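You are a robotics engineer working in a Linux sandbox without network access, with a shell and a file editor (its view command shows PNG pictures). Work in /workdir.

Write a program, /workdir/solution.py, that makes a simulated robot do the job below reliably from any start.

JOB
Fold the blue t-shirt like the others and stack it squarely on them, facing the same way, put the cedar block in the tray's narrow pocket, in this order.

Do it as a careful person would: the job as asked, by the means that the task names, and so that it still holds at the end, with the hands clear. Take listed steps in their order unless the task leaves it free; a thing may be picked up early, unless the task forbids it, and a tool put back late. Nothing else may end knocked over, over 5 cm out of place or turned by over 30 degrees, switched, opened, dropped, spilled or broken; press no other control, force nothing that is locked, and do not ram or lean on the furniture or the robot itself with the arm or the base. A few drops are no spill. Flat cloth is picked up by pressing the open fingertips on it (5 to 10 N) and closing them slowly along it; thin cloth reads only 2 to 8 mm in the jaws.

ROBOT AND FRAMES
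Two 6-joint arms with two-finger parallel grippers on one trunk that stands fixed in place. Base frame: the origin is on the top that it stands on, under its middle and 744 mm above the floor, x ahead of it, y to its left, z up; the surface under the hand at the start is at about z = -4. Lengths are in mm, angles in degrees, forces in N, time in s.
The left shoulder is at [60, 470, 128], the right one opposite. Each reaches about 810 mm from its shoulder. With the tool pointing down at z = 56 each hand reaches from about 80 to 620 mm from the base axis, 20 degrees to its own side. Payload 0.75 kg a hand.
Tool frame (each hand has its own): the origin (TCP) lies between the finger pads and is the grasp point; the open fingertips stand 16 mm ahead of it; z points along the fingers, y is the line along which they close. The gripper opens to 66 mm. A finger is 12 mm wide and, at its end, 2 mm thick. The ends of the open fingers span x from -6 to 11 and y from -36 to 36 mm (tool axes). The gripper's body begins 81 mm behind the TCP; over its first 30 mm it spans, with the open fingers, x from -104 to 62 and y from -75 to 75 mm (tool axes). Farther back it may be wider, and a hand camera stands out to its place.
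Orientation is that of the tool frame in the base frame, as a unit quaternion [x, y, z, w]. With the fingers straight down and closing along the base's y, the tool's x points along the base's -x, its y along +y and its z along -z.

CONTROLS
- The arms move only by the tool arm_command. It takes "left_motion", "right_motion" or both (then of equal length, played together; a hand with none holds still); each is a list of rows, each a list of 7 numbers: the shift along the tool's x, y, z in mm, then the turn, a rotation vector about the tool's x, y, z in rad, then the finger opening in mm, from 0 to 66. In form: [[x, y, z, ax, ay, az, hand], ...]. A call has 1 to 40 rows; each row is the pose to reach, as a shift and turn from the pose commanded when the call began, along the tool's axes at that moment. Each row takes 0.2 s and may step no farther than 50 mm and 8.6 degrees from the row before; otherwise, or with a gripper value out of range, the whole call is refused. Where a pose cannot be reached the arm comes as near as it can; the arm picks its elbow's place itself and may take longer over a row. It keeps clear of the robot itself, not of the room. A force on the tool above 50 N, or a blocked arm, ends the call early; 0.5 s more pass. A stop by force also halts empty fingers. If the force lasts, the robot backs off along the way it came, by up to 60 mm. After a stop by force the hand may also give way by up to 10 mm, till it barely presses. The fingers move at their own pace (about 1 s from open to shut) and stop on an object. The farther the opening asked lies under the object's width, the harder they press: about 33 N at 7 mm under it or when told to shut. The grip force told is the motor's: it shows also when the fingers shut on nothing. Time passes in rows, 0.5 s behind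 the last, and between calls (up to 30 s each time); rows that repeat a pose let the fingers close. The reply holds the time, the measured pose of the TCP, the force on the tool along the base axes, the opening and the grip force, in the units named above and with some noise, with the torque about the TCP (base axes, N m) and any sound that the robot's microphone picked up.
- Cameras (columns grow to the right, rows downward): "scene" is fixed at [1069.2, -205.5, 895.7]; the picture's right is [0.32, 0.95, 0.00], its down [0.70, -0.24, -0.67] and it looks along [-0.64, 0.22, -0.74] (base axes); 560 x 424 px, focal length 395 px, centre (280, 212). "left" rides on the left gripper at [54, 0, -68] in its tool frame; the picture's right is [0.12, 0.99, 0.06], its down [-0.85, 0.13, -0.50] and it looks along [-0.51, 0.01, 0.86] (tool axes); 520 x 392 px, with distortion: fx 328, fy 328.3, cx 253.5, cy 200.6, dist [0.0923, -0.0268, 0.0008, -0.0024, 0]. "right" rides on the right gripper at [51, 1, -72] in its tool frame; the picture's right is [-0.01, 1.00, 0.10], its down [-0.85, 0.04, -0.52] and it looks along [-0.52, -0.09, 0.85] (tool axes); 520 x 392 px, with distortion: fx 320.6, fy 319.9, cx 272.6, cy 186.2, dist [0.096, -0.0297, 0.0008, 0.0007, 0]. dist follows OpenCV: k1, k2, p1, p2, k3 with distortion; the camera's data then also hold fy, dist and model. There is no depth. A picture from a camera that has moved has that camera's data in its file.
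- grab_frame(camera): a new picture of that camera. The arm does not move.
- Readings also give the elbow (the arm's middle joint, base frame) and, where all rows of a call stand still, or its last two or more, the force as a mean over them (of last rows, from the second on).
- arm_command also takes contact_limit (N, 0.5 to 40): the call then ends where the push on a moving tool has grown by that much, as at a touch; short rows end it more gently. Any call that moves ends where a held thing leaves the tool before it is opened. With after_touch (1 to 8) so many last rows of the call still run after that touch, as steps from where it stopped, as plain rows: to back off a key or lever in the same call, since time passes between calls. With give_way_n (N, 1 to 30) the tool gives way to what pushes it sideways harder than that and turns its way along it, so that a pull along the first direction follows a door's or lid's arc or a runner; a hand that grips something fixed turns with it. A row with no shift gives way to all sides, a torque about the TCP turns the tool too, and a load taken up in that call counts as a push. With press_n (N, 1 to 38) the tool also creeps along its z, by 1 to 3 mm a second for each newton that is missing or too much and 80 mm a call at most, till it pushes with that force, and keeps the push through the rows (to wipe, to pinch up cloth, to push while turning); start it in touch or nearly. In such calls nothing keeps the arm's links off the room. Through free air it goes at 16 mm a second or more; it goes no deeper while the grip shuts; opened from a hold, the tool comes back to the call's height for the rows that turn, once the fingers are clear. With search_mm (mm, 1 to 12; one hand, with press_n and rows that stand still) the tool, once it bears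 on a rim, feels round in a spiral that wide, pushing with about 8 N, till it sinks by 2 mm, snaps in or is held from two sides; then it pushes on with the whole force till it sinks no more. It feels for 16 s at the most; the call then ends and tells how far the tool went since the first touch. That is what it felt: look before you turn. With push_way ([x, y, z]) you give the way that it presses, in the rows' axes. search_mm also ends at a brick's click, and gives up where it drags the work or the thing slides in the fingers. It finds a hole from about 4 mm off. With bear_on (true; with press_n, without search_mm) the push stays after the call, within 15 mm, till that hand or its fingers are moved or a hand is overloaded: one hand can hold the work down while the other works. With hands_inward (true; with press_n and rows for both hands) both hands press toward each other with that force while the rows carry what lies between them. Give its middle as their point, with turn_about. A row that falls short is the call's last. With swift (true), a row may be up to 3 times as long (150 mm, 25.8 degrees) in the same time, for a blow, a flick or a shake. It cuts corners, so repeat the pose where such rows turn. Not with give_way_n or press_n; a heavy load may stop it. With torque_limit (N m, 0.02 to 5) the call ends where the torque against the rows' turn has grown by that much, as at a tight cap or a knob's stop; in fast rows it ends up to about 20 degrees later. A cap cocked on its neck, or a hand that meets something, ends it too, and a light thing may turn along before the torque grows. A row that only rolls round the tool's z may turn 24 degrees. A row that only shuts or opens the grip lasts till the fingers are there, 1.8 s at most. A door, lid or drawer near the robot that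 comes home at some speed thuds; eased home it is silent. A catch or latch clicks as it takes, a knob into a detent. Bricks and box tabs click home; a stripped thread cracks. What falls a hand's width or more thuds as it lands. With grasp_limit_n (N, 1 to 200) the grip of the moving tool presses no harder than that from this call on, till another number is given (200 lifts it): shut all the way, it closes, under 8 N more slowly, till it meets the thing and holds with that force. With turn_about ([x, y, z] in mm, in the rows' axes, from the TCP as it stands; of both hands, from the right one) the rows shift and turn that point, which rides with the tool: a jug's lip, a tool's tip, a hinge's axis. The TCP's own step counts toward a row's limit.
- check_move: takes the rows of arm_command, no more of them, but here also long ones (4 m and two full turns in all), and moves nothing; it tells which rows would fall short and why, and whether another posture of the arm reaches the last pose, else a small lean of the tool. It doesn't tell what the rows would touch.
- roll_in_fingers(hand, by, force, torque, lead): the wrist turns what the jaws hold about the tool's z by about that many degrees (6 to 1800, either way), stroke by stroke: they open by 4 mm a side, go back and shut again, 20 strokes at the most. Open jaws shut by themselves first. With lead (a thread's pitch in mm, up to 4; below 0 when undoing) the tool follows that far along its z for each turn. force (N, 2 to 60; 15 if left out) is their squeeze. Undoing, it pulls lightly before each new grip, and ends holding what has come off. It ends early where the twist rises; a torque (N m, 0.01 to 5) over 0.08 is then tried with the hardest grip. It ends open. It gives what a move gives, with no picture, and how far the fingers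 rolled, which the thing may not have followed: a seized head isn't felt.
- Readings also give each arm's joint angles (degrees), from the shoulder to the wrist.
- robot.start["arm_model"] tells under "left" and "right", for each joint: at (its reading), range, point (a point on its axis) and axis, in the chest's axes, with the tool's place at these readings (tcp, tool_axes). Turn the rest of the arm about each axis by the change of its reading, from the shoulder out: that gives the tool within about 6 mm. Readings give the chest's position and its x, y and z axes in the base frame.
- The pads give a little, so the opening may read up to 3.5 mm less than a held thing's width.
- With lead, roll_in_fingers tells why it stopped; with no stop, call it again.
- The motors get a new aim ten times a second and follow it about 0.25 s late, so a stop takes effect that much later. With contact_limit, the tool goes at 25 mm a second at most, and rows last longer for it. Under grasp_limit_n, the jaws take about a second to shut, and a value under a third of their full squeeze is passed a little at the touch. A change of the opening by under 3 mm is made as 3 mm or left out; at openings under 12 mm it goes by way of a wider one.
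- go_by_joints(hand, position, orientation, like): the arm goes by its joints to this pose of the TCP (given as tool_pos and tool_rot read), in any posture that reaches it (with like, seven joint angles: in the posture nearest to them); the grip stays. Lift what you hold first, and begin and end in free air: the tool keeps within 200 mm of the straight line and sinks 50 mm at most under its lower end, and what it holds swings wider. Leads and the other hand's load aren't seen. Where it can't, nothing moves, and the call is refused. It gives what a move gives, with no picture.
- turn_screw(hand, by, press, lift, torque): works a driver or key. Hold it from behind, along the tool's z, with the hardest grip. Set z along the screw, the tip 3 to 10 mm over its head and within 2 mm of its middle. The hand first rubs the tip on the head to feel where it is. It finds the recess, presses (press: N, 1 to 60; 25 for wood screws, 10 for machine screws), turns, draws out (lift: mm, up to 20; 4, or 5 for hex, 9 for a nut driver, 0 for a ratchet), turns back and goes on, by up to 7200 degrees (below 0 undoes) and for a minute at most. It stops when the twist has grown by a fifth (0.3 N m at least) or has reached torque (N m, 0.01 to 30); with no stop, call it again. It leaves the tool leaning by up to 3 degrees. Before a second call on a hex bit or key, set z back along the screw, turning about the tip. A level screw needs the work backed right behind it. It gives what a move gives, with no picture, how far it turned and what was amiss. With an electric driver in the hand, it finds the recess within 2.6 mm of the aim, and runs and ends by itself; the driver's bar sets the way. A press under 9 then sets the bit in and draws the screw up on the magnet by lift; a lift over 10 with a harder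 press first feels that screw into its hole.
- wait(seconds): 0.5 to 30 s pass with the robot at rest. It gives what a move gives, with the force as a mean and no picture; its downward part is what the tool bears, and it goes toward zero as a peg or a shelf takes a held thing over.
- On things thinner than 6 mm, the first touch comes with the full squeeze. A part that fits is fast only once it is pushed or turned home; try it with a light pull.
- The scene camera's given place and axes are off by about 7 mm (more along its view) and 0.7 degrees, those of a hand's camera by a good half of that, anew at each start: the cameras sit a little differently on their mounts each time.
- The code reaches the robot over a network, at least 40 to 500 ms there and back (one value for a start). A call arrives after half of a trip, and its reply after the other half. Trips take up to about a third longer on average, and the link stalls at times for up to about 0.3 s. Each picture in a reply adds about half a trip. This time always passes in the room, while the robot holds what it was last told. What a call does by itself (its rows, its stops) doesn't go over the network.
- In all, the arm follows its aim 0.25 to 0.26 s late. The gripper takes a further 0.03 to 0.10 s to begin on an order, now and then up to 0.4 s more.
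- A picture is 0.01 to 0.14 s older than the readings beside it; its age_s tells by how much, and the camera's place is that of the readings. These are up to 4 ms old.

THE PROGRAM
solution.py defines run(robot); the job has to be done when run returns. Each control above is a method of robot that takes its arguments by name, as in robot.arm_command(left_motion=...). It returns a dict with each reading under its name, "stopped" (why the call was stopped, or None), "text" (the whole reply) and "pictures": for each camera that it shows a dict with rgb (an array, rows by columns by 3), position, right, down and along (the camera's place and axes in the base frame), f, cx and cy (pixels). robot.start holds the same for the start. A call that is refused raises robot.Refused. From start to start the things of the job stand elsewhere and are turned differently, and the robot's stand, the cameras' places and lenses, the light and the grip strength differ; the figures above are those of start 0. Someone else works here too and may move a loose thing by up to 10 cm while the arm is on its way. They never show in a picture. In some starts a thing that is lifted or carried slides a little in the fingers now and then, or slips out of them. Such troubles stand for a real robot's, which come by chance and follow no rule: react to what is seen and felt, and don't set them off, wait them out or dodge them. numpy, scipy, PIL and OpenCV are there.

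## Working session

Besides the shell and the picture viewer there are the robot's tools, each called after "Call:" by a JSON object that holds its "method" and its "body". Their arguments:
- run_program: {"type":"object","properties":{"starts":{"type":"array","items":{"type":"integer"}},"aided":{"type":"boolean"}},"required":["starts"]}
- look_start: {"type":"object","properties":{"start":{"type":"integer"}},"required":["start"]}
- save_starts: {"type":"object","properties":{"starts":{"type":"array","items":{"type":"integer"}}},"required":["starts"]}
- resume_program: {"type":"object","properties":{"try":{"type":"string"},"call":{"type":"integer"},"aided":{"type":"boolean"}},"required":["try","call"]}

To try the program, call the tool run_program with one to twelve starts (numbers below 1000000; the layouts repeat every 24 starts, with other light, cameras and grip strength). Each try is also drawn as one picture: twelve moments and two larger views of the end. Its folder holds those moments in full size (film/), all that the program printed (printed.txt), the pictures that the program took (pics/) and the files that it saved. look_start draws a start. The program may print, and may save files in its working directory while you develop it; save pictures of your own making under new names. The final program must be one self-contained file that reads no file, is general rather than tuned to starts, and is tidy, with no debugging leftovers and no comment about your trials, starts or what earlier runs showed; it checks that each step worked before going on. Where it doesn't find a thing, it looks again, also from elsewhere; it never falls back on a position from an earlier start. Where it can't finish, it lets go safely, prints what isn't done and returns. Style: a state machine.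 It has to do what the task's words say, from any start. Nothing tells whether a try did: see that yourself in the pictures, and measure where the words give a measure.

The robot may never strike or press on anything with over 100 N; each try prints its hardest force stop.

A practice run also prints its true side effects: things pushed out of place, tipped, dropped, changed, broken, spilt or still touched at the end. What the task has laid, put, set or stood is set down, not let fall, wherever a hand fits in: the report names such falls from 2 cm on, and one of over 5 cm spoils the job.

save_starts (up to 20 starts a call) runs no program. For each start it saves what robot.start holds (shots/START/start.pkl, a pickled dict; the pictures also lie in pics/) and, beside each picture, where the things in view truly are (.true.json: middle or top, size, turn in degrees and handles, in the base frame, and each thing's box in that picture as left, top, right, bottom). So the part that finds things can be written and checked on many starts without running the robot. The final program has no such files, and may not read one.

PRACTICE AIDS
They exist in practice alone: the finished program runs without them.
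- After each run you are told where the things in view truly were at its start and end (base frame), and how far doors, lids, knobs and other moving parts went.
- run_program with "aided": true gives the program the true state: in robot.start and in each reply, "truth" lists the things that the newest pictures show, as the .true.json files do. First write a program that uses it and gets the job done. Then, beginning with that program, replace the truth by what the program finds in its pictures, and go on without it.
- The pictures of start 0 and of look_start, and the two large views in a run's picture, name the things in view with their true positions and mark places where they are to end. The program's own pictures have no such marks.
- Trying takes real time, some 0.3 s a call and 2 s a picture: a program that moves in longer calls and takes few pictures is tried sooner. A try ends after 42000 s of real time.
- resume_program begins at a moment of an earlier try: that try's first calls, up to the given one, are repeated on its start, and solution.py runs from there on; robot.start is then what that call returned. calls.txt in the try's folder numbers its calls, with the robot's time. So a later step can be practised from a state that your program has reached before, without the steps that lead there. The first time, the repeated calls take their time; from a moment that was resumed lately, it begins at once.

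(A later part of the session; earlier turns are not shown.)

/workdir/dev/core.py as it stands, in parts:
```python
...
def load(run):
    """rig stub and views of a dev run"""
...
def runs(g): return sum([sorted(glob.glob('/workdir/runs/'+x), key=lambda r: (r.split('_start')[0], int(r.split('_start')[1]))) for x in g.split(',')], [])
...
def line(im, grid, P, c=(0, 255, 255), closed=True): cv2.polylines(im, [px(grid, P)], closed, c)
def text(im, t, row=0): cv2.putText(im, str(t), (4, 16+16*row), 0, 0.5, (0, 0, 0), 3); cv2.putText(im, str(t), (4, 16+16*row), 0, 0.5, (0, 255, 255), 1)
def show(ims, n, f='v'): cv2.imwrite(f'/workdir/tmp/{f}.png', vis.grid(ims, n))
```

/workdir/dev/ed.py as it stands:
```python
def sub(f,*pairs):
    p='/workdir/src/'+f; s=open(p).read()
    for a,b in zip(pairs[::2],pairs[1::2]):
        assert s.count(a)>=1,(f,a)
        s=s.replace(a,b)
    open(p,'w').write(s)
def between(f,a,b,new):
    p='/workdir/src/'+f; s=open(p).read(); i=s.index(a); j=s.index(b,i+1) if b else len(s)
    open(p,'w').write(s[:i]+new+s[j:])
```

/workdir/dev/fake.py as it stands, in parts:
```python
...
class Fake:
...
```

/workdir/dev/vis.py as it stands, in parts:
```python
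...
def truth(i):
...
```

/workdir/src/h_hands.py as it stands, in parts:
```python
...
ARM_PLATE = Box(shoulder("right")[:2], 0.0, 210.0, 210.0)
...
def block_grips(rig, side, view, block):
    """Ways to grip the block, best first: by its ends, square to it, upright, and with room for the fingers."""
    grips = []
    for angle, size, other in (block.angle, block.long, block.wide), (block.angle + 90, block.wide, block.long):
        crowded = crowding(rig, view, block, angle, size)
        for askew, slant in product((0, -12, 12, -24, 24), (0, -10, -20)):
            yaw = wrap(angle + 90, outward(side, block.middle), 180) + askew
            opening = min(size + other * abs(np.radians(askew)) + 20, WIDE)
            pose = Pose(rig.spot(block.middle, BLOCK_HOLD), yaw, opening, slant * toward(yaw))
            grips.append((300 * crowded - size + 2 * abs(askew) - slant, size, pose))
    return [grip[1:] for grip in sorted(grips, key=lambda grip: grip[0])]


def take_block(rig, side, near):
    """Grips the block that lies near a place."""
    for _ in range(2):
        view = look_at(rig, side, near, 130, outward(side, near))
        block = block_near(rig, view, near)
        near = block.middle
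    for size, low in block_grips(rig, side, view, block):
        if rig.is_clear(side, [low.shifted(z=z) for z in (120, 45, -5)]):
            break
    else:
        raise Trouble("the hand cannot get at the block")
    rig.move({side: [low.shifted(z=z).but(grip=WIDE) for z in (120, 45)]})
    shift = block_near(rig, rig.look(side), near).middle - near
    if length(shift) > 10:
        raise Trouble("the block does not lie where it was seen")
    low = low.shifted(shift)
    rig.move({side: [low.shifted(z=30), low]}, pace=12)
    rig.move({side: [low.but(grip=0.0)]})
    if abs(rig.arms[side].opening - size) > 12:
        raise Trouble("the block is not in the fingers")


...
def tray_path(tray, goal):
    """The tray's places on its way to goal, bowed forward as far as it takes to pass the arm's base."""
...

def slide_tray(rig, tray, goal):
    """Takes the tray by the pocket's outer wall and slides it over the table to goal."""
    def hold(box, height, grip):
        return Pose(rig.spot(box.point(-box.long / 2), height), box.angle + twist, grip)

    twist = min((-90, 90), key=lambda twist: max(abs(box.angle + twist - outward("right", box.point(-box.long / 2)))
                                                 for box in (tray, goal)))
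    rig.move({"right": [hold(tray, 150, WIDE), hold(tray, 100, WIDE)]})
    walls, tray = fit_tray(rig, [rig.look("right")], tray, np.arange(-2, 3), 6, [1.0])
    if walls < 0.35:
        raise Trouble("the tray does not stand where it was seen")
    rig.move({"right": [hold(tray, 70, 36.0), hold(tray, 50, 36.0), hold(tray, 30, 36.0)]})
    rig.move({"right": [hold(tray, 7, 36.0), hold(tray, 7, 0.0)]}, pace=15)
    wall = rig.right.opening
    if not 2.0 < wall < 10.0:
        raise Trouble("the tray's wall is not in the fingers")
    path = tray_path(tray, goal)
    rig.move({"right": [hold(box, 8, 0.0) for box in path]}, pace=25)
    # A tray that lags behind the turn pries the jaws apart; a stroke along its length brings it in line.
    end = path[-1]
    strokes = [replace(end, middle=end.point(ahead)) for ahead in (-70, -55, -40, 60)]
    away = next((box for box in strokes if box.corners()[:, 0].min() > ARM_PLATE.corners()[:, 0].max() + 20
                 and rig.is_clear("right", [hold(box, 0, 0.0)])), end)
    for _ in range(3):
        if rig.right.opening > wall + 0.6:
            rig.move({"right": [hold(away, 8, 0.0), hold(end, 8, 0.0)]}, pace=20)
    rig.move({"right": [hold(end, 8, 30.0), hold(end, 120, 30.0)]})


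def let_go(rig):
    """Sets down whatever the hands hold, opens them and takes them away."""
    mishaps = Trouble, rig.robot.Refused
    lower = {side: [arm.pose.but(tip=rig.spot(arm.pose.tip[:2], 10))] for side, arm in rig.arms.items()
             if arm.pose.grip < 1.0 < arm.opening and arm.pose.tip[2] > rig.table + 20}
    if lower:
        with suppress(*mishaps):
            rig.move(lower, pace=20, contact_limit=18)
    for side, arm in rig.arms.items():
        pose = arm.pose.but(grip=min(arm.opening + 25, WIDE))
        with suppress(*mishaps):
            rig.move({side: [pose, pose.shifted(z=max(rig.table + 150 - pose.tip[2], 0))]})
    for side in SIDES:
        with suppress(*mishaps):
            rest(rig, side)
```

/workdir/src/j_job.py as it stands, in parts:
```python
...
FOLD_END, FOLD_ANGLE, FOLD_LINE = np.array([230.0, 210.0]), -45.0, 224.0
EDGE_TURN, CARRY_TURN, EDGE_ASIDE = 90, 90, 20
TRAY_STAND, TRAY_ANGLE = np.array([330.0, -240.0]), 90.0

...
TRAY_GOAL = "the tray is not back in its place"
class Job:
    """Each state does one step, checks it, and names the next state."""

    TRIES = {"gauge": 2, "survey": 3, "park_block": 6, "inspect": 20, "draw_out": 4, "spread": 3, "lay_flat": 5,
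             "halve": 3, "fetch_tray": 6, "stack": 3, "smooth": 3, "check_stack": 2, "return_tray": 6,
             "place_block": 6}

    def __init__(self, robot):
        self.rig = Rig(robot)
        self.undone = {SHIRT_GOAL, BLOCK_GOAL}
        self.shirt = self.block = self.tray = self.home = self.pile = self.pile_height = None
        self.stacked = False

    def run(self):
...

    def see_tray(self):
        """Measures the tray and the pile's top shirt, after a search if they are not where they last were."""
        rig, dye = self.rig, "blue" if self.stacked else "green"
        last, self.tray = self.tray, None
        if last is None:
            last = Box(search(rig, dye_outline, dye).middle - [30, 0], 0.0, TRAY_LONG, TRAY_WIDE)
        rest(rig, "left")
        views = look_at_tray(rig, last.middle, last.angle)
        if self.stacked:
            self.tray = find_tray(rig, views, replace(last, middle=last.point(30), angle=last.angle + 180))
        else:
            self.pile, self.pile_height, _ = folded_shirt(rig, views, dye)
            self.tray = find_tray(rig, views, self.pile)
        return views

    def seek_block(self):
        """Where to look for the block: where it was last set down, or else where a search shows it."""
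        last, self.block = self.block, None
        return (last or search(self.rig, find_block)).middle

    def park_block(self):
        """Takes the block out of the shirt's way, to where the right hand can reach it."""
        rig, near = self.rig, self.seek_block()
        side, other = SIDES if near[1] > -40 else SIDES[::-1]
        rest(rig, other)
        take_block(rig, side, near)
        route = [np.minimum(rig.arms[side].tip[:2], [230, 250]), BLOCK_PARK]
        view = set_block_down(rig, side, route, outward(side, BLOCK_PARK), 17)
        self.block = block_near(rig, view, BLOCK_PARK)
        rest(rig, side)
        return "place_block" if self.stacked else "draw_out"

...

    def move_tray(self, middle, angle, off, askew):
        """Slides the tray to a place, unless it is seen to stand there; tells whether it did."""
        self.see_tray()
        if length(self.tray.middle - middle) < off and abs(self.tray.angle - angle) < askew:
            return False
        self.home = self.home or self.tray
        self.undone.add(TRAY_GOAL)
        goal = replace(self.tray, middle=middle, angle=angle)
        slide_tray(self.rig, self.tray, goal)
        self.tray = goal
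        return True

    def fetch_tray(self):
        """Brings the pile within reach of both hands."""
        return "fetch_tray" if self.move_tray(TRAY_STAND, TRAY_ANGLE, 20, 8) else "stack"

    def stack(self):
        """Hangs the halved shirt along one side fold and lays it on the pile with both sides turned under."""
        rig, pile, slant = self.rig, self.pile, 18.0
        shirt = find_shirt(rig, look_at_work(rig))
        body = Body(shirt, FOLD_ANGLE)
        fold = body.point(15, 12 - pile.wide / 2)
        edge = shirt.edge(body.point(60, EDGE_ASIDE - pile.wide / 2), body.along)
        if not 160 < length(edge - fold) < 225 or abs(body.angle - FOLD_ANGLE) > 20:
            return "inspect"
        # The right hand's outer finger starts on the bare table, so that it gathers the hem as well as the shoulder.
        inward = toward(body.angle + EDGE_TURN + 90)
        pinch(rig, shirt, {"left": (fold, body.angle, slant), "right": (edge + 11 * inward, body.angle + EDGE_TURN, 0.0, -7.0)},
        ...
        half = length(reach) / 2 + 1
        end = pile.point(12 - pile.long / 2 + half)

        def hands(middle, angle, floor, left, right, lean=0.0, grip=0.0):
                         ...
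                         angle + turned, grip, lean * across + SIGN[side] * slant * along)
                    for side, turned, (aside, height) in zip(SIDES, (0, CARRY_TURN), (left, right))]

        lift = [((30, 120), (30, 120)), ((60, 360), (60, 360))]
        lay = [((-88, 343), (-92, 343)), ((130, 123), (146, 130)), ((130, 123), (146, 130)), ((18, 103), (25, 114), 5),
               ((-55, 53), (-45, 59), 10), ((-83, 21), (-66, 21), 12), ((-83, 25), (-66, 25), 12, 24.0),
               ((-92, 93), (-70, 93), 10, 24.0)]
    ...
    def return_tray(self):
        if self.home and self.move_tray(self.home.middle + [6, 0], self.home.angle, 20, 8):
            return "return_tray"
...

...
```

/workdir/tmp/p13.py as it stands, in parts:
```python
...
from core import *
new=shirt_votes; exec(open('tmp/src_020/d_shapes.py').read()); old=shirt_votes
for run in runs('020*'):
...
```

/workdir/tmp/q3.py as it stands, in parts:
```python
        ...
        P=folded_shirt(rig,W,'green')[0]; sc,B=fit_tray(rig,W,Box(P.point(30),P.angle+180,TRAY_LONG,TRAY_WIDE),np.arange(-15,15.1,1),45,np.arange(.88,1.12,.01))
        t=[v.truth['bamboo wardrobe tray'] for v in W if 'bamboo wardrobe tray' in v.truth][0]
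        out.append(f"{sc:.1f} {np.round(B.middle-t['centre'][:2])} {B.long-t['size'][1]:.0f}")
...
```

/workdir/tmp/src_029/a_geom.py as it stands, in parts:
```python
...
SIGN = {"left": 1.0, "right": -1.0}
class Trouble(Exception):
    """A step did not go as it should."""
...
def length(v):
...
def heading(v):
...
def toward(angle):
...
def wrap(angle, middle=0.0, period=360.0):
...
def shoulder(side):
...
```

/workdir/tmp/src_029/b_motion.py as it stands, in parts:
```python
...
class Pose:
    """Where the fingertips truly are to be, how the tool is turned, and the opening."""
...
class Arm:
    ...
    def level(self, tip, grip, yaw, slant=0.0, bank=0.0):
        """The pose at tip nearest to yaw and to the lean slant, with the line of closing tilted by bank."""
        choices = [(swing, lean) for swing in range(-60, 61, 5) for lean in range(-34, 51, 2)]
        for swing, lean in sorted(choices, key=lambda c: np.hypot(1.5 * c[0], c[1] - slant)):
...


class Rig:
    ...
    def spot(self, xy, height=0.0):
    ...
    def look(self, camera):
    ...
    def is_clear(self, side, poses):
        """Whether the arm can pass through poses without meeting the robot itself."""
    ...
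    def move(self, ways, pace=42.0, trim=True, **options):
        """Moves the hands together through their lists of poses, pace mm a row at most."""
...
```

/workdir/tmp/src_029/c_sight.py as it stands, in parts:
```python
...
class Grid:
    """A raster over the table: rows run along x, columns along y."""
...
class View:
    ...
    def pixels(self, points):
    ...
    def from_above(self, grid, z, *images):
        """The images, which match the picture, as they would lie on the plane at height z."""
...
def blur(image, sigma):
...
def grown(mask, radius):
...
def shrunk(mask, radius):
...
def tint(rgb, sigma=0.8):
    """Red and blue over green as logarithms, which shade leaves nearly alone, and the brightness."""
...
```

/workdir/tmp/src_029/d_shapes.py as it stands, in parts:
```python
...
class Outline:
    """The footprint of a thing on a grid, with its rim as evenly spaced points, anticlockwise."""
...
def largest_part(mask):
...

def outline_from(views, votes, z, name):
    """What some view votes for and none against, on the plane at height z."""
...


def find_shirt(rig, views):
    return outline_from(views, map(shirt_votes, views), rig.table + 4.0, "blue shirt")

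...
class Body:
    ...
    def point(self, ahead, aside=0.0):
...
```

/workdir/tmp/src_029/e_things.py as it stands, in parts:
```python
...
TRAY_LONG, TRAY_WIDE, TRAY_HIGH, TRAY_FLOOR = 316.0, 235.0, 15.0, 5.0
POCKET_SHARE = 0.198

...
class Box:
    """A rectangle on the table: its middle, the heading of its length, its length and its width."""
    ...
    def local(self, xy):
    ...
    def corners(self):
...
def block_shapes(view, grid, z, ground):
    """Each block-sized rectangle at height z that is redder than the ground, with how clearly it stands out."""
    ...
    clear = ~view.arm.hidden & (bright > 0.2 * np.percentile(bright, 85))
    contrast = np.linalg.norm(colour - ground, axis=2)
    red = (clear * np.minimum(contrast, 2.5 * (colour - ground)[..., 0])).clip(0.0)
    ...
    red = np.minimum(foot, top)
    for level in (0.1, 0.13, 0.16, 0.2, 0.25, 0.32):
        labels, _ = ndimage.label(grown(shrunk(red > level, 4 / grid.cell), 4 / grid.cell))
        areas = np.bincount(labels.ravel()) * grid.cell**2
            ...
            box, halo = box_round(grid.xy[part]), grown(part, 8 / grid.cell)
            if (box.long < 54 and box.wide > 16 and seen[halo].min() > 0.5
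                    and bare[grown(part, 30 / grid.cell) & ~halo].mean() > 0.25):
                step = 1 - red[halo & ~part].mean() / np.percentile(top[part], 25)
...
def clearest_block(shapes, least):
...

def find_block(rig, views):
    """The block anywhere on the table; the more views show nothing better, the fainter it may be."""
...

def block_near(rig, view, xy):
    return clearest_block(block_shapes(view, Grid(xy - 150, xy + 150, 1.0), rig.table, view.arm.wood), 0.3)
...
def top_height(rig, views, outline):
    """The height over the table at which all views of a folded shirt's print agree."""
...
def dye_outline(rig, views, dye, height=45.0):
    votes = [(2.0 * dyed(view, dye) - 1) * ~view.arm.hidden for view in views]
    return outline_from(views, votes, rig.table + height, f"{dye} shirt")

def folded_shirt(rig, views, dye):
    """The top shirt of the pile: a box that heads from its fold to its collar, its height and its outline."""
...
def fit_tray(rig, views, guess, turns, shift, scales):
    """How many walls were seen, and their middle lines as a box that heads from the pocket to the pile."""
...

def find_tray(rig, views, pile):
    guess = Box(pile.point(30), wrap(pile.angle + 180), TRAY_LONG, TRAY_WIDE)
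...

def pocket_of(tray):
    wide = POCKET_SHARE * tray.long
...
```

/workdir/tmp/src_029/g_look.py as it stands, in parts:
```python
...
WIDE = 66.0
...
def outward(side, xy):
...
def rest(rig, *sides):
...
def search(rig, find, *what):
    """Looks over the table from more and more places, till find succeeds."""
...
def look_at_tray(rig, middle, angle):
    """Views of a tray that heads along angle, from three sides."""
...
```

View /workdir/tmp/v.png

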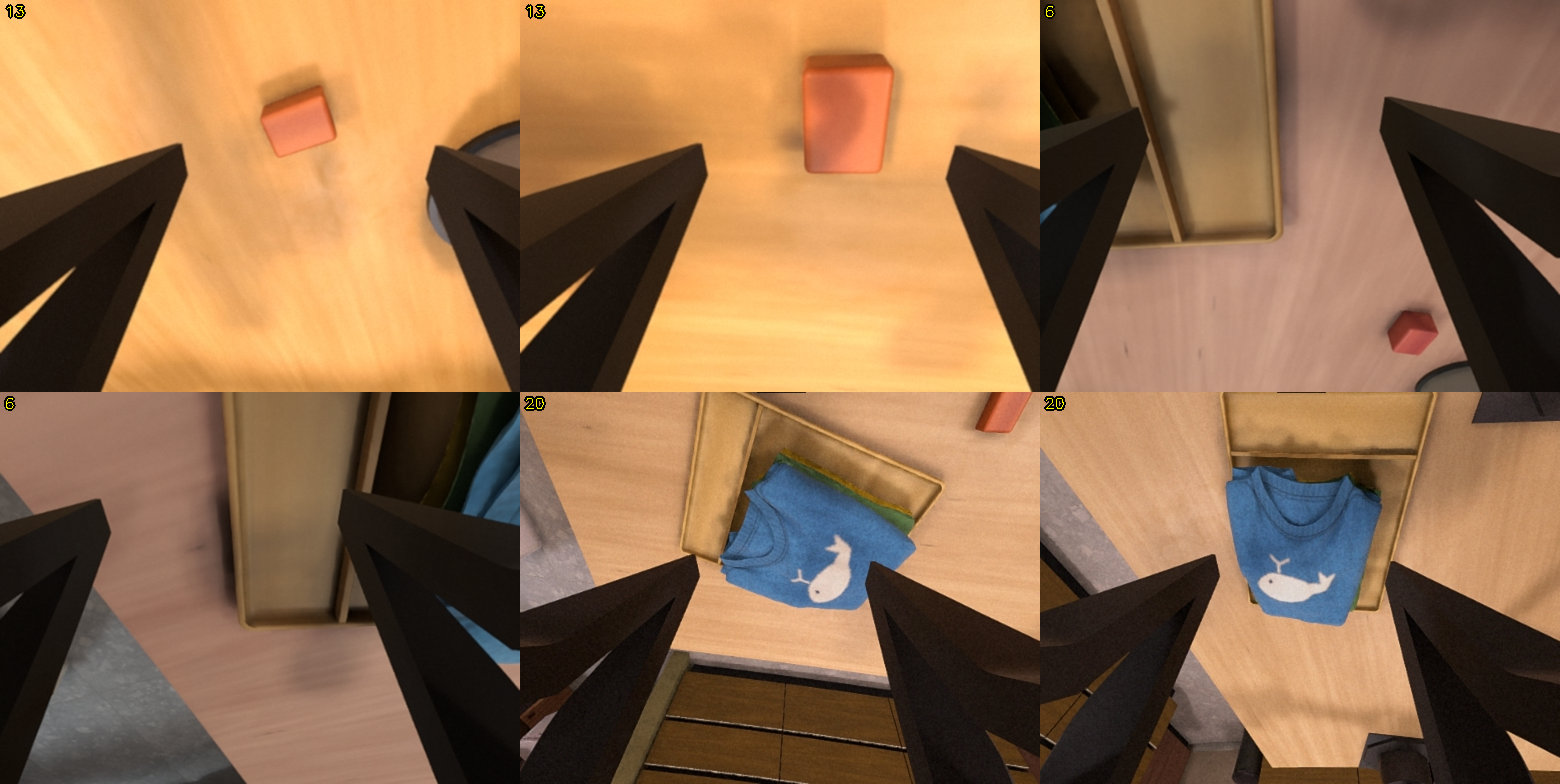

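```bash
cd /workdir && sed -n 86,101p src/c_sight.py; python3 - <<'E'
import sys; sys.path.insert(0,'/workdir/dev')
from core import *
for s in (20,0,16):
    rig,V,L=load(f'runs/033_start{s}')
    W=[v for v in V if v.label=='check_stack']
    h=top_height(rig,W,dye_outline(rig,W,'blue')); o=dye_outline(rig,W,'blue',h-6); print(s,h,o.area,o.middle,dye_outline(rig,W,'blue').area)
    for v in W:
        pale, seen = v.from_above(o.grid, rig.table + h, blur(v.rgb.min(2), 1), ~v.arm.hidden); seen=(o.depths>8)&(seen>.99)
        if seen.any(): print('  ',seen.sum()/(o.depths>8).sum(), np.percentile(pale[seen],[50,97]))
rig,V,L=load('runs/033_start13'); v=[v for v in V if v.label=='place_block'][1]
xy=np.array([136,-88.])
for sc,b in block_shapes(v, Grid(xy - 150, xy + 150, 1.0), rig.table, v.arm.wood): print(round(sc,2),b)
c=tint(v.rgb)[0]; print(v.arm.wood,c[120,300],c[80,295],c[60,380])
E
```

```text
    return cv2.erode(mask.astype(np.uint8), disc(radius)) > 0


def tint(rgb, sigma=0.8):
    """Red and blue over green as logarithms, which shade leaves nearly alone, and the brightness."""
    soft = blur(rgb, sigma)
    logs = np.log(soft + 6.0)
    return logs[..., [0, 2]] - logs[..., 1:2], soft.max(2)


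# ---------------------------------------------------------------- calibration

ERROR_SPREAD = np.array([1.0, 0.8, 0.8, 2.5, 2.5, 2.5, 0.4, 0.4, 0.4, 0.35, 0.35, 0.35, 4.0, 4.0, 4.0])
FINGER_CORNERS = np.array([[7.0, -33.3, 16.5], [7.0, 33.3, 16.5]])


20 68.0 26129.25 [ 349. -224.] 26061.75
   0.998129209279122 [71.2 83.4]
   0.9330256921925667 [73.  85.5]
   1.0 [65.3 90.6]
   0.9928909952606635 [66.2 89.3]
0 70.0 34902.0 [ 371.8 -200. ] 38220.75
   0.9699885452462772 [ 73.5 173.8]
   0.9568537609774723 [ 70.2 163.3]
   1.0 [ 71.4 172.6]
   0.9155402825505918 [ 60.9 149.7]
16 72.0 32278.5 [ 346. -215.] 23985.0
   0.9966892898526734 [ 68.  189.6]
   0.9396623075649727 [ 67.5 197.2]
   1.0 [ 73.4 208.8]
   1.0 [ 68.4 197.2]
0.62 Box(middle=array([136.5, -89.7]), angle=98.97262668609619, long=44.13740921020508, wide=42.05790710449219)
0.63 Box(middle=array([136.8, -89.1]), angle=98.97262668609619, long=41.7459831237793, wide=40.8621940612793)
0.58 Box(middle=array([136.4, -86.2]), angle=9.462322235107422, long=40.27775192260742, wide=35.01698303222656)
0.6 Box(middle=array([136. , -84.2]), angle=9.462322235107422, long=39.45575714111328, wide=30.4138126373291)
0.56 Box(middle=array([136.1, -84.2]), angle=8.426969528198242, long=38.87202835083008, wide=28.503713607788086)
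[ 0.3 -0.5] [ 0.6 -0.3] [ 0.4 -0.6] [ 0.3 -0.5]
```

```bash
cd /workdir && cat > dev/blocks.py <<'E'
"""close views of the block against the truth"""
from core import *
F='/workdir/tmp/blockviews.pkl'
if len(sys.argv)>1:
    D=[]
    for run in runs(sys.argv[1]):
        rig,V,L=load(run)
        for v in V:
            t=v.truth.get('cedar block')
            if t and v.state in('park_block','place_block') and v.position[2]<260 and t['centre'][2]<rig.table+14: D.append((run.split('/')[-1],v.n,rig.table,v,t))
    pickle.dump(D,open(F,'wb'))
D=pickle.load(open(F,'rb')); E=[]
for name,n,table,v,t in D:
    rig=types.SimpleNamespace(table=table); xy=np.array(t['centre'][:2])
    try: b=block_near(rig,v,xy)
    except Trouble: print(name,n,'none'); continue
    e=[length(b.middle-xy),wrap(b.angle-t['yaw'],0,180),b.long-t['size'][0],b.wide-t['size'][1]]; E.append(e)
    if e[0]>12 or abs(e[1])>12 or abs(e[2])>6 or abs(e[3])>6: print(name,n,np.array(e))
print(len(E),np.mean(E,0),np.std(E,0))
E
time python3 dev/blocks.py '020_*,028_*,033_*'; cd dev; python3 - <<'E'
from ed import *
sub('e_things.py','for level in (0.1, 0.13, 0.16, 0.2, 0.25, 0.32):','for level in np.geomspace(0.1, 0.5, 8):',
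'''            if (box.long < 54 and box.wide > 16 and seen[halo].min() > 0.5
''','''            if (box.long < 54 and box.wide > 16 and seen[halo].min() > 0.5 and level > 0.42 * np.median(red[part])
''')
E
cd ..; python3 dev/blocks.py
```

```text
020_start4 236 none
020_start6 69 none
020_start7 218 none
020_start14 65 [ 1.9  1.2 -1.7  8.9]
020_start18 211 [19.3 -0.9 -1.1 -2.5]
020_start21 228 none
028_start2 60 [16.2  1.7 -0.7  1.2]
028_start2 62 [16.3  1.2 -0.7  0.9]
028_start2 65 [15.9  1.7 -0.7 -1.7]
028_start2 255 [  5.1 -89.5   9.7  11.2]
028_start7 239 none
028_start8 81 [ 8.8 -8.   8.   8. ]
033_start6 69 none
033_start12 240 none
033_start13 65 none
033_start13 246 [ 6.6 89.5  3.1 12.4]
033_start13 248 [ 6.1 89.   1.7 10.9]
033_start13 276 [ 6.  88.7  2.  10.8]
033_start13 278 [ 6.4 88.1  3.4 11.7]
033_start13 306 [ 6.7 88.7  3.1 12.1]
033_start13 308 [ 6.7 88.7  2.3 10.7]
033_start13 336 [ 6.3 89.1  2.1 10.7]
033_start13 338 [ 6.4 88.1  2.9 11.6]
033_start13 366 [ 6.6 89.7  2.  10.9]
033_start13 368 [ 6.7 89.1  2.  10.9]
033_start13 396 [ 6.5 88.1  2.2 11.1]
033_start13 398 [ 6.8 88.6  2.4 10.8]
033_start16 242 none
033_start19 68 [  5.9 -64.2  -1.4  -6.6]
243 [4.4 3.8 0.2 0.8] [ 3.  20.6  1.4  2.8]
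020_start4 236 none
020_start6 69 none
020_start7 218 none
020_start14 65 [ 1.9  0.4 -1.5  8.9]
020_start18 211 [19.3 -0.9 -1.1 -2.5]
020_start21 228 none
028_start2 60 [16.3  0.9 -2.6 -0.6]
028_start2 62 [16.3  1.2 -2.2 -0.7]
028_start2 65 [16.   1.7 -1.7 -2.9]
028_start2 255 [  5.1 -89.5   9.7  11.2]
028_start7 239 none
033_start6 69 none
033_start12 240 none
033_start13 65 none
033_start13 246 [ 6.2 88.7  1.6 11.2]
033_start13 248 [ 6.1 88.7  1.8 10.8]
033_start13 276 [ 6.  88.7  2.  10.8]
033_start13 278 [ 6.2 89.5  1.9 11.1]
033_start13 306 [ 6.4 88.1  1.9 11. ]
033_start13 308 [ 6.7 89.5  2.4 11.3]
033_start13 336 [ 6.2 89.1  2.3 10.7]
033_start13 338 [ 6.4 88.1  2.9 11.6]
033_start13 366 [ 6.6 89.7  2.  10.9]
033_start13 368 [ 6.7 89.1  2.3 11.4]
033_start13 396 [ 6.5 87.3  2.5 11.1]
033_start13 398 [ 6.8 89.1  2.4 11. ]
033_start16 242 none
033_start19 68 [  5.9 -64.2  -1.4  -6.6]
243 [ 4.4  3.8 -0.5  0.1] [ 2.9 20.6  1.3  2.8]
real	0m24.278s
user	0m21.708s
sys	0m2.436s
```

```bash
cd /workdir && python3 - <<'E'
import sys; sys.path.insert(0,'/workdir/dev')
from core import *
D=pickle.load(open('tmp/blockviews.pkl','rb')); ims=[]
want={('020_start4',236),('020_start6',69),('020_start14',65),('020_start18',211),('028_start2',60),('028_start2',255),('033_start13',65),('033_start13',248),('033_start19',68),('033_start6',69),('028_start8',81),('033_start12',240)}
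for name,n,table,v,t in D:
    if (name,n) in want:
        im=np.ascontiguousarray(v.rgb[...,::-1]).astype(np.uint8); u=np.ravel(v.pixels(np.array(t['centre'])[None])).astype(int); cv2.circle(im,tuple(map(int,u)),3,(0,255,0),-1); im=cv2.resize(im,None,fx=.8,fy=.8); text(im,f'{name} {n}'); ims.append(im)
show(ims,4)
E
```

```text
(no output)
```

View /workdir/tmp/v.png

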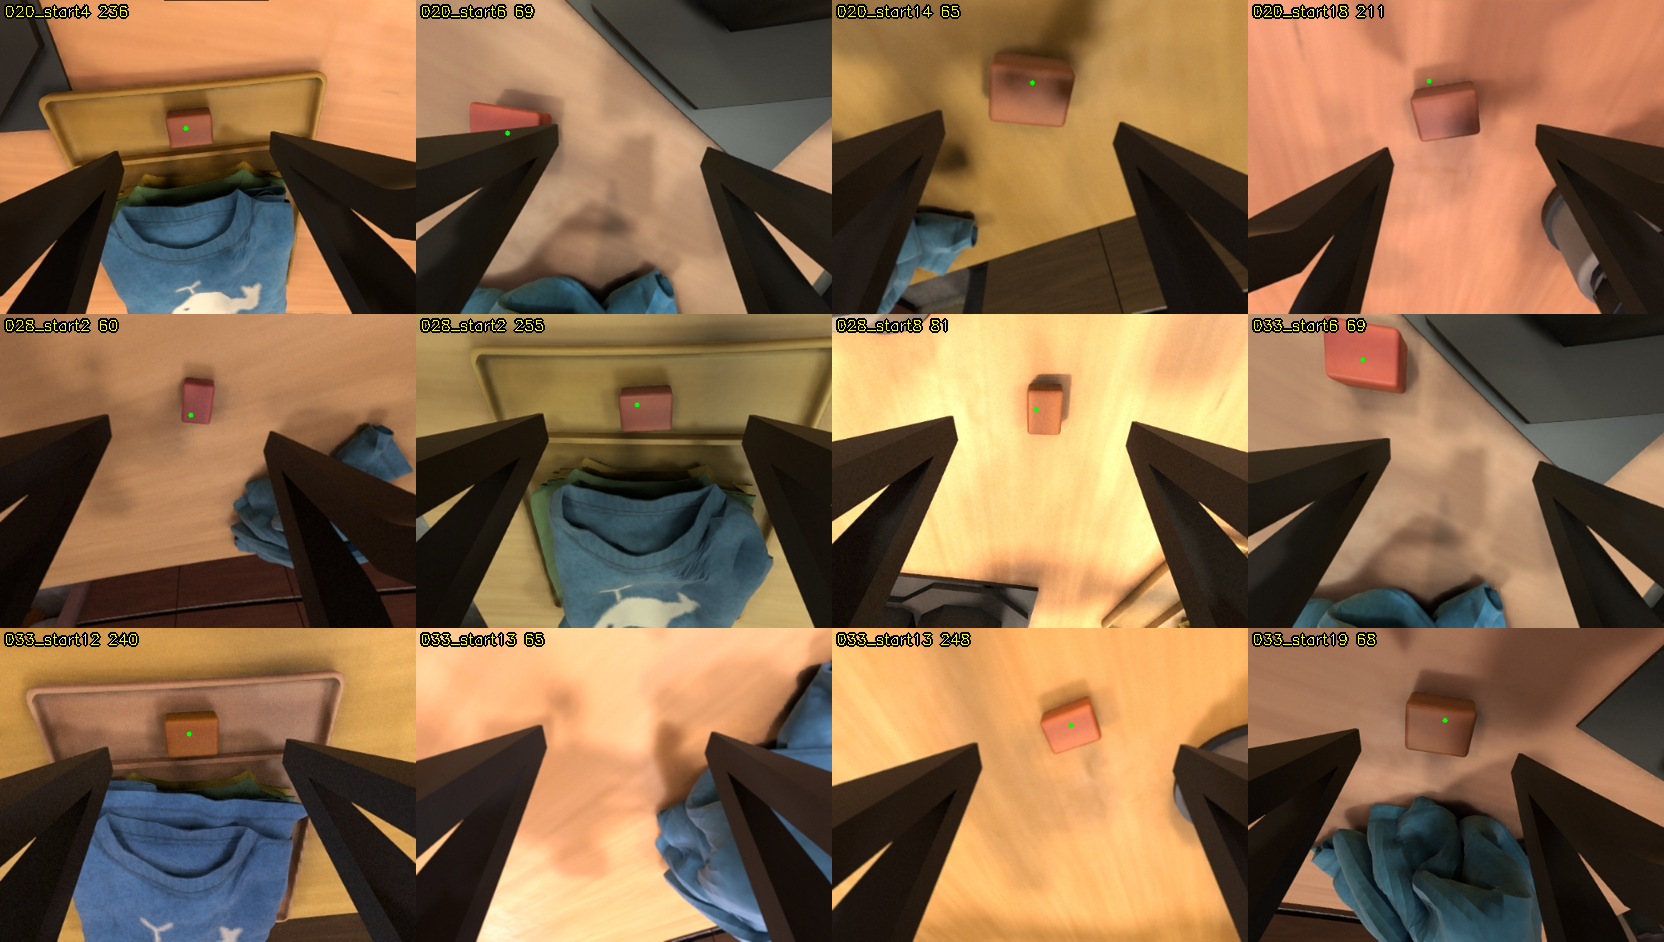

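```bash
cd /workdir && cat > dev/searches.py <<'E'
"""search views of the block: best true and best false score"""
from core import *
F='/workdir/tmp/searchviews.pkl'
if len(sys.argv)>1:
    D=[]
    for run in runs(sys.argv[1]):
        rig,V,L=load(run); W=[v for v in V if v.label=='park_block' and v.position[2]>280]
        T=[v.truth['cedar block'] for v in V if v.label=='park_block' and 'cedar block' in v.truth]
        if W and T: D.append((run.split('/')[-1],rig.table,W,T[0]))
    pickle.dump(D,open(F,'wb'))
grid = Grid((-100, -750), (750, 750), 2.0)
for name,table,W,t in pickle.load(open(F,'rb')):
    S=[(s,length(b.middle-t['centre'][:2])) for v in W for s,b in block_shapes(v,grid,table,v.arm.wood)]
    print(f"{name[4:].replace('start','')}:{len(W)} {max([s for s,d in S if d<35],default=0):.2f}/{max([s for s,d in S if d>=35],default=0):.2f}",end=' | ')
E
time python3 dev/searches.py '033_*,028_start[123578],028_start10,028_start2[13],020_start4,020_start1[48]'; cd dev; python3 - <<'E'
from ed import *
between('e_things.py','    contrast = np.linalg.norm(colour - ground','        labels, _ =','''    bare, = view.from_above(grid, z + 2.0, clear & (np.linalg.norm(colour - ground, axis=2) < 0.16))
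    seen, = view.from_above(grid, z + 21.0, ~view.arm.hidden)
    reds = [(clear * ((colour - ground) @ toward(hue))).clip(0.0) for hue in (-50, 0, 45)]
    planes = zip(view.from_above(grid, z + 2.0, *reds), view.from_above(grid, z + 21.0, *reds))
    for (foot, top), level in product(planes, np.geomspace(0.1, 0.4, 7)):
        red = np.minimum(foot, top)
''')
sub('e_things.py',' and level > 0.42 * np.median(red[part])','')
E
cd ..; python3 dev/blocks.py; time python3 dev/searches.py
```

```text
0:2 0.74/0.13 | 6:2 0.79/0.00 | 9:2 0.78/0.00 | 11:2 0.77/0.49 | 12:2 0.75/0.14 | 13:2 0.68/0.39 | 15:4 0.64/0.00 | 16:4 0.79/0.25 | 17:2 0.73/0.18 | 19:4 0.73/0.30 | 20:4 0.84/0.41 | 22:4 0.78/0.00 | 1:2 0.75/0.00 | 2:2 0.74/0.00 | 3:4 0.77/0.27 | 5:2 0.74/0.26 | 7:2 0.70/0.00 | 8:8 0.49/0.42 | 10:6 0.62/0.41 | 21:2 0.83/0.00 | 23:6 0.64/0.29 | 4:2 0.63/0.00 | 14:2 0.78/0.18 | 18:2 0.63/0.00 | 020_start4 229 [ 6.8  0.1 -1.2 -6.9]
020_start4 236 none
020_start6 69 none
020_start7 218 none
020_start18 65 [ 7.1 -0.6 -2.1 -7.2]
020_start18 206 [ 8.   0.1 -2.8 -6.5]
020_start18 208 [ 7.7 -0.2 -2.6 -7.1]
020_start18 211 [21.4 -2.2 -2.4 -7.1]
020_start18 236 [ 9.1 -0.7 -4.3 -6.4]
020_start18 238 [ 9.2 -0.7 -4.5 -6.4]
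020_start18 241 [ 8.2  2.  -2.6 -6.9]
020_start18 268 [11.7 -0.3 -6.1 -1. ]
020_start18 270 [11.7 -0.3 -6.4 -1. ]
020_start21 228 none
028_start2 60 [16.4  2.7 -1.5 -0. ]
028_start2 62 [16.5  1.7 -1.5  0. ]
028_start2 65 [15.9  1.7 -0.7 -1.7]
028_start7 239 none
033_start6 69 none
033_start12 240 none
033_start13 65 none
033_start15 63 [ 9.3  0.7 -8.6  1.2]
033_start15 65 [ 13.5 -52.2  -1.1  -4.4]
033_start16 242 none
033_start19 68 [  6.3 -65.9  -1.6  -7.6]
243 [ 4.4 -0.5 -0.4 -0.3] [3.1 5.4 1.5 2. ]
0:2 0.78/0.13 | 6:2 0.84/0.16 | 9:2 0.82/0.00 | 11:2 0.78/0.16 | 12:2 0.78/0.22 | 13:2 0.70/0.41 | 15:4 0.63/0.31 | 16:4 0.77/0.51 | 17:2 0.75/0.36 | 19:4 0.75/0.32 | 20:4 0.84/0.38 | 22:4 0.81/0.00 | 1:2 0.80/0.00 | 2:2 0.78/0.04 | 3:4 0.79/0.22 | 5:2 0.83/0.24 | 7:2 0.71/0.08 | 8:8 0.51/0.38 | 10:6 0.61/0.48 | 21:2 0.88/0.00 | 23:6 0.67/0.44 | 4:2 0.67/0.00 | 14:2 0.72/0.17 | 18:2 0.56/0.00 | 
real	0m10.787s
user	0m9.545s
sys	0m1.549s

real	0m14.825s
user	0m12.704s
sys	0m2.859s
```

```bash
cd /workdir/dev; python3 - <<'E'
from ed import *
between('e_things.py','    bare, = view','        red = np.minimum(foot','''    tinge, contrast = colour - ground, np.linalg.norm(colour - ground, axis=2)
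    reds = clear * np.clip([np.minimum(contrast, 2.5 * tinge[..., 0]), tinge @ toward(25)], 0.0, None)
    bare, *feet = view.from_above(grid, z + 2.0, clear & (contrast < 0.16), *reds)
    seen, *tops = view.from_above(grid, z + 21.0, ~view.arm.hidden, *reds)
    for (foot, top), level in product(zip(feet, tops), np.geomspace(0.1, 0.4, 7)):
''')
E
cd ..; python3 dev/blocks.py; python3 dev/searches.py
```

```text
020_start4 236 none
020_start6 69 none
020_start7 218 none
020_start18 211 [19.3 -0.9 -1.1 -2.5]
020_start21 228 none
028_start2 60 [16.2  1.7 -1.3  0.4]
028_start2 62 [16.3  1.2 -0.7  0.9]
028_start2 65 [15.8  1.7 -0.7 -1.9]
028_start7 239 none
028_start8 81 [ 8.8 -8.   8.   8. ]
033_start6 69 none
033_start12 228 [ 4.9  0.1 -0.8 -6.1]
033_start12 240 none
033_start13 65 none
033_start16 242 none
033_start19 68 [  5.9 -64.2  -1.4  -6.6]
243 [ 4.2 -0.3  0.1  0.2] [3.  4.2 1.2 1.4]
0:2 0.78/0.22 | 6:2 0.83/0.00 | 9:2 0.80/0.00 | 11:2 0.80/0.49 | 12:2 0.77/0.14 | 13:2 0.69/0.39 | 15:4 0.64/0.00 | 16:4 0.80/0.25 | 17:2 0.73/0.18 | 19:4 0.73/0.30 | 20:4 0.84/0.41 | 22:4 0.82/0.00 | 1:2 0.78/0.00 | 2:2 0.81/0.00 | 3:4 0.79/0.26 | 5:2 0.82/0.26 | 7:2 0.70/0.00 | 8:8 0.48/0.42 | 10:6 0.62/0.41 | 21:2 0.87/0.00 | 23:6 0.64/0.35 | 4:2 0.64/0.00 | 14:2 0.78/0.29 | 18:2 0.63/0.00 | 
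```

```bash
cd /workdir && python3 - <<'E'
import sys; sys.path.insert(0,'/workdir/dev')
from core import *
rng=np.random.default_rng(0); A=[];B=[]
for run in runs('033_*'):
    rig,V,L=load(run)
    for v in V:
        t=v.truth.get('bamboo wardrobe tray')
        if v.state in('fetch_tray','return_tray') and v.position[2]<220 and t:
            b=Box(np.array(t['centre'][:2]),t['yaw']-90,t['size'][1]-4,t['size'][0]-4)
            b=fit_tray(rig,[v],b,np.arange(-3,4),12,[1.0])[1]
            A.append(fit_tray(rig,[v],b,np.arange(-2,3),6,[1.0])[0])
            for k in range(4): B.append(fit_tray(rig,[v],replace(b,middle=b.point(rng.choice([-1,1])*rng.uniform(15,80),rng.uniform(-60,60))),np.arange(-2,3),6,[1.0])[0])
print(np.round(np.sort(A)[:10]*100),np.round(np.percentile(B,[50,75,85,90,95,100])*100))
E
```

```text
[59. 60. 64. 65. 65. 67. 69. 69. 70. 74.] [21. 32. 36. 42. 48. 83.]
```

```bash
cd /workdir/dev && python3 - <<'E'
from ed import *
# stack variant
sub('j_job.py','\nEDGE_TURN, CARRY_TURN, EDGE_ASIDE = 90, 90, 20','',
'fold = body.point(15, 12 - pile.wide / 2)','fold = body.point(15, 15 - pile.wide / 2)',
'EDGE_ASIDE - pile.wide','10 - pile.wide','toward(body.angle + EDGE_TURN + 90)','toward(body.angle + 145)','body.angle + EDGE_TURN','body.angle + 55','(0, CARRY_TURN)','(0, 35)',
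'[((-88, 343), (-92, 343)), ((130, 123), (146, 130)), ((130, 123), (146, 130)),','[((-90, 343), (-84, 343)), ((130, 123), (152, 130)), ((130, 123), (152, 130)),',
'pile.point(12 - pile.long / 2 + half)','pile.point(13 - pile.long / 2 + half)')
# wrist range
sub('b_motion.py','''        choices = [(swing, lean)''','''        yaw = wrap(yaw, heading((tip - shoulder(self.side))[:2]) - 20 * SIGN[self.side])
        choices = [(swing, lean)''')
# print hole
between('d_shapes.py','def outline_from','def find_shirt','''def outline_from(views, votes, z, name, gap=0.0):
    """What some view votes for and none against, on the plane at height z; bays with a mouth under gap are filled."""
    grid = Grid((0, -780), (820, 780), 1.5)
    votes = np.array([view.from_above(grid, z, own)[0] for view, own in zip(views, votes)])
    mask = largest_part(grown(shrunk(grown((votes.max(0) > 0.3) & (votes.min(0) > -0.6), 2), 3), 1))
    if mask.sum() * grid.cell**2 < 9000:
        raise Trouble(f"the {name} is not in sight")
    reach = gap / 2 / grid.cell
    return Outline(grid, shrunk(largest_part(grown(mask, reach)), reach))


''')
sub('e_things.py','rig.table + height, f"{dye} shirt")','rig.table + height, f"{dye} shirt", 50.0)')
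# block
between('e_things.py','def find_block','def block_near','''def find_block(rig, views, tried):
    """The block anywhere on the table, rather not at places tried; the more views, the fainter it may be."""
    grid = Grid((-100, -750), (750, 750), 2.0)
    shapes = ((score * 0.75**sum(length(box.middle - place) < 25 for place in tried), box)
              for view in views for score, box in block_shapes(view, grid, rig.table, view.arm.wood))
    return clearest_block(shapes, 0.66 - 0.026 * len(views))


''')
sub('h_hands.py','if abs(rig.arms[side].opening - size) > 12:','if not 16 < rig.arms[side].opening < 52:',
'grips.append((300 * crowded - size + 2 * abs(askew) - slant, size, pose))','grips.append((300 * crowded - size + 2 * abs(askew) - slant, pose))',
'return [grip[1:] for grip in sorted(','return [pose for _, pose in sorted(','for size, low in block_grips','for low in block_grips')
between('j_job.py','    def seek_block','    def park_block','''    def seek_block(self):
        """Where to look for the block: where it was last set down, or else where a search shows it."""
        last, self.block = self.block, None
        if last is None:
            last = search(self.rig, find_block, self.searched)
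            self.searched.append(last.middle)
        return last.middle

''')
sub('j_job.py','        self.stacked = False\n','        self.stacked, self.searched = False, []\n')
# tray
between('e_things.py','def find_tray','def pocket_of','''def find_tray(rig, views, guesses):
    """The tray near one of the guesses, each a middle and a heading."""
    fits = [fit_tray(rig, views, Box(*guess, TRAY_LONG, TRAY_WIDE), np.arange(-15, 16), 45, np.arange(0.88, 1.12, 0.01))
            for guess in guesses]
    walls, tray = max(fits, key=lambda fit: fit[0])
    if walls < 1.4:
        raise Trouble("the tray's walls are not in sight")
    return tray


''')
between('j_job.py','    def see_tray','    def seek_block','''    def see_tray(self):
        """Measures the tray and the pile's top shirt, after a search if they are not where they last were."""
        rig, dye = self.rig, "blue" if self.stacked else "green"
        last, self.tray = self.tray, None
        guesses = [(last.middle, last.angle) if last else (search(rig, dye_outline, dye).middle - [30, 0], 0.0)]
        rest(rig, "left")
        views = look_at_tray(rig, *guesses[0])
        with suppress(Trouble if self.stacked else ()):
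            top, height, _ = folded_shirt(rig, views, dye)
            guesses.append((top.point(30), wrap(top.angle + 180)))
        self.tray = find_tray(rig, views, guesses)
        if not self.stacked:
            self.pile, self.pile_height = top, height
        return views

''')
between('j_job.py','    def move_tray','    def fetch_tray','''    def move_tray(self, middle, angle, off, askew):
        """Slides the tray to a place, unless it is seen to stand there; tells whether it did."""
        self.see_tray()
        if length(self.tray.middle - middle) < off and abs(self.tray.angle - angle) < askew:
            return False
        goal = replace(self.tray, middle=middle, angle=angle)
        tray, twist = take_tray(self.rig, self.tray, goal)
        self.home, self.tray = self.home or self.tray, goal
        self.undone.add(TRAY_GOAL)
        slide_tray(self.rig, tray, goal, twist)
        return True

''')
sub('j_job.py','self.home.middle + [6, 0], self.home.angle, 20, 8)','self.home.middle + [6, 0], self.home.angle, 24, 10)')
between('h_hands.py','def slide_tray','def let_go','''def wall_hold(rig, tray, twist, height=8.0, grip=0.0):
    return Pose(rig.spot(tray.point(-tray.long / 2), height), tray.angle + twist, grip)


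def take_tray(rig, tray, goal):
    """Grips the pocket's outer wall, the way round that suits the goal too; gives the tray and that twist."""
    twist = min((-90, 90), key=lambda twist: max(abs(box.angle + twist - outward("right", box.point(-box.long / 2)))
                                                 for box in (tray, goal)))
    rig.move({"right": [wall_hold(rig, tray, twist, height, WIDE) for height in (150, 100)]})
    walls, tray = fit_tray(rig, [rig.look("right")], tray, np.arange(-3, 4), 10, [1.0])
    if walls < 0.38:
        raise Trouble("the tray does not stand where it was seen")
    rig.move({"right": [wall_hold(rig, tray, twist, height, 36.0) for height in (70, 50, 30)]})
    rig.move({"right": [wall_hold(rig, tray, twist, grip=grip) for grip in (36.0, 0.0)]}, pace=15)
    if not 2.0 < rig.right.opening < 10.0:
        raise Trouble("the tray's wall is not in the fingers")
    return tray, twist


def slide_tray(rig, tray, goal, twist):
    """Slides the tray that the right hand holds over the table to goal, and lets go."""
    wall, path = min(rig.right.opening, WALL_SHARE * tray.long), tray_path(tray, goal)
    rig.move({"right": [wall_hold(rig, box, twist) for box in path]}, pace=25)
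    strokes = [replace(goal, middle=goal.point(ahead)) for ahead in (-70, -55, -40, 60)]
    away = next((box for box in strokes if box.corners()[:, 0].min() > ARM_PLATE.corners()[:, 0].max() + 20
                 and rig.is_clear("right", [wall_hold(rig, box, twist, 0.0)])), goal)
    # A tray that lags behind the turn pries the jaws apart; strokes along its length bring it in line.
    for _ in range(10):
        if rig.right.opening > wall + 0.7:
            rig.move({"right": [wall_hold(rig, box, twist) for box in (away, goal)]}, pace=20)
    rig.move({"right": [wall_hold(rig, goal, twist, height, 30.0) for height in (8, 120)]})


''')
sub('e_things.py','POCKET_SHARE = 0.198','POCKET_SHARE, WALL_SHARE = 0.198, 0.0155')
E
cd ..; grep -n "def disc" -A3 src/c_sight.py; cat tmp/mock.py; cat > dev/g6.py <<'E'
_smooth = Job.smooth
def smooth(self):
    r = _smooth(self); self.rig.look('scene'); return r
Job.smooth = smooth
E
```

```text
77:def disc(radius):
78-    return cv2.getStructuringElement(cv2.MORPH_ELLIPSE, (2 * int(radius) + 1,) * 2)
79-
80-
A=np.array; W={}
def _T(rig,k): return [t for t in rig.robot.start['truth'] if k in t['name']][0]
def _w(rig):
    if W.get('rig') is not rig:
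        t=_T(rig,'bamboo'); b=_T(rig,'cedar'); W.update(rig=rig,tray=S.Box(A(t['centre'][:2]),S.wrap(t['yaw']-90),t['size'][1]-4,t['size'][0]-4),block=S.Box(A(b['centre'][:2]),b['yaw'],8,7),last=None)
    return W
def _find(rig,V):
    g=S.Grid((0,-330),(800,760),1.5); l=[m['name'] for m in rig.robot.marks.values()][:-1]; l=([x for x in l if x in('draw_out','spread','lay_flat','halve')] or [0])[-1]
    c,An,hl,hw={0:(_T(rig,'blue')['centre'][:2],-10,90,90),'draw_out':((380,150),0,60,190),'spread':((320,150),0,150,142),'lay_flat':((350,105),-10,220,148)}.get(l,(A([230,210.])+S.toward(-45)*105,-45,105,148))
    return S.Outline(g,(abs((g.xy-c)@S.toward(An))<hl)&(abs((g.xy-c)@S.toward(An+90))<hw))
S.find_shirt=_find; S.shift_seen=lambda *a:np.zeros(2); S.crowding=lambda *a:0
S.find_block=S.block_near=S.block_in=lambda rig,*a:_w(rig)['block']
S.fit_tray=lambda rig,*a:(3,_w(rig)['tray'])
def _pile(rig,*a):
    t=_w(rig)['tray']; b=S.Box(t.point(33),S.wrap(t.angle+180),213,181); import types; return b,40.,types.SimpleNamespace(rim=b.corners())
S.folded_shirt=_pile; S.dye_outline=lambda *a:_pile(*a)[0]
_sl=S.slide_tray
def sl(rig,t,g): _sl(rig,t,g); W['tray']=g; p=S.tray_path(t,g); print('  bow',len(p),round((p[len(p)//2-1].middle-(t.middle+g.middle)/2)[0]),end='')
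S.slide_tray=sl
_sb=S.set_block_down
def sb(rig,side,route,*a):
    W['block']=S.replace(W['block'],middle=route[-1]); Fake.least=20
    try: return _sb(rig,side,route,*a)
    finally: Fake.least=3
S.set_block_down=sb; Fake.least=3; S.Tap.save=lambda s:0
```

```bash
cd /workdir && sed -i 's/ - 20 \* SIGN\[self.side\])/)/' src/b_motion.py && sed -i 's/def sl(rig,t,g): _sl(rig,t,g);/def sl(rig,t,g,w): _sl(rig,t,g,w);/' tmp/mock.py && cat >> tmp/mock.py <<'E'
_tb=S.take_block
def tb(*a):
    Fake.least=20
    try: return _tb(*a)
    finally: Fake.least=3
S.take_block=tb
E
python3 dev/build.py g6,probe && python3 dev/fake.py 4 9 | tail -5; python3 - <<'E'
import sys; sys.path.insert(0,'/workdir/dev')
from core import *
import time
for run in runs('033_*'):
    rig,V,L=load(run); P=Box(**L['marks']['check_stack']['extra']['pile'])
    W=[v for v in V if v.label=='check_stack']; t0=time.time()
    top,h,o=folded_shirt(rig,W,'blue')
    edges = np.abs(P.local(top.middle)) + np.abs([top.long - P.long, top.wide - P.wide]) / 2
    print(run[-7:],P.local(top.middle),f'{top.long:.0f}x{top.wide:.0f}',edges,round(wrap(top.angle-P.angle),1),h-L['marks']['check_stack']['extra']['pile_height'],(np.abs(top.local(o.rim))-[top.long/2,top.wide/2]).max().round(),(o.area/top.long/top.wide).round(2),round(time.time()-t0,1),end=' ')
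    W=[v for v in V if v.label=='return_tray+' and v.position[2]>250]
    try: top=folded_shirt(rig,W,'blue')[0]; t=find_tray(rig,W,[(top.point(30), wrap(top.angle + 180))]); print(t.middle,round(t.angle),round(time.time()-t0,1))
    except Trouble as e: print(e)
E
```

```text
4
  bow 20 80  bow 20 100Done.
9
  bow 20 30  bow 20 40Done.
_start0 [2.  2.2] 209x171 [4.1 7.2] -1.0 30.0 2.0 0.97 1.6 [ 564.9 -340. ] 25 3.2
_start6 [ 1.2 12.1] 207x176 [ 5.8 14.4] -0.9 36.0 3.0 0.95 1.6 [ 499.6 -192. ] 24 3.1
_start9 [-4.7  0.9] 212x174 [5.9 2.9] -1.8 32.0 6.0 0.97 1.5 [ 370.2 -342.5] 2 3.0
start11 [-6.  -0.6] 212x196 [ 7.  10.4] -1.9 28.0 6.0 0.95 1.4 [ 385.9 -450.1] -29 2.8
start12 [1.4 5.2] 216x171 [2.3 9.3] -1.3 34.0 2.0 0.97 1.4 [ 582.4 -376.7] 1 2.8
start13 [-6.7 -1.3] 203x178 [11.3  2. ] -3.0 36.0 6.0 0.95 1.5 [ 588.7 -374.2] -19 2.9
start15 [-9.1  0.3] 214x178 [9.2 1. ] -0.0 32.0 3.0 0.93 1.5 [ 478.3 -434.8] -1 2.9
start16 [ 4.3 10.6] 206x166 [ 8.7 16.4] -8.5 36.0 5.0 0.9 1.4 [ 402.7 -340.9] 6 2.9
start17 [4.  4.1] 202x156 [11.3 17.9] -0.9 36.0 4.0 0.93 1.4 [ 423.  -389.8] 0 2.8
start19 [-8.8 -3.9] 210x173 [11.2  6.9] 0.0 32.0 6.0 0.97 1.4 [ 412.2 -424.7] 24 2.9
start20 [3.5 7.1] 207x167 [ 6.9 13.5] -3.4 34.0 5.0 0.9 1.4 [ 334.2 -238.2] 90 3.3
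start22 [3.4 8.9] 210x171 [ 5.2 14.3] -3.9 28.0 4.0 0.95 1.5 [ 519.9 -170. ] 18 2.9
```

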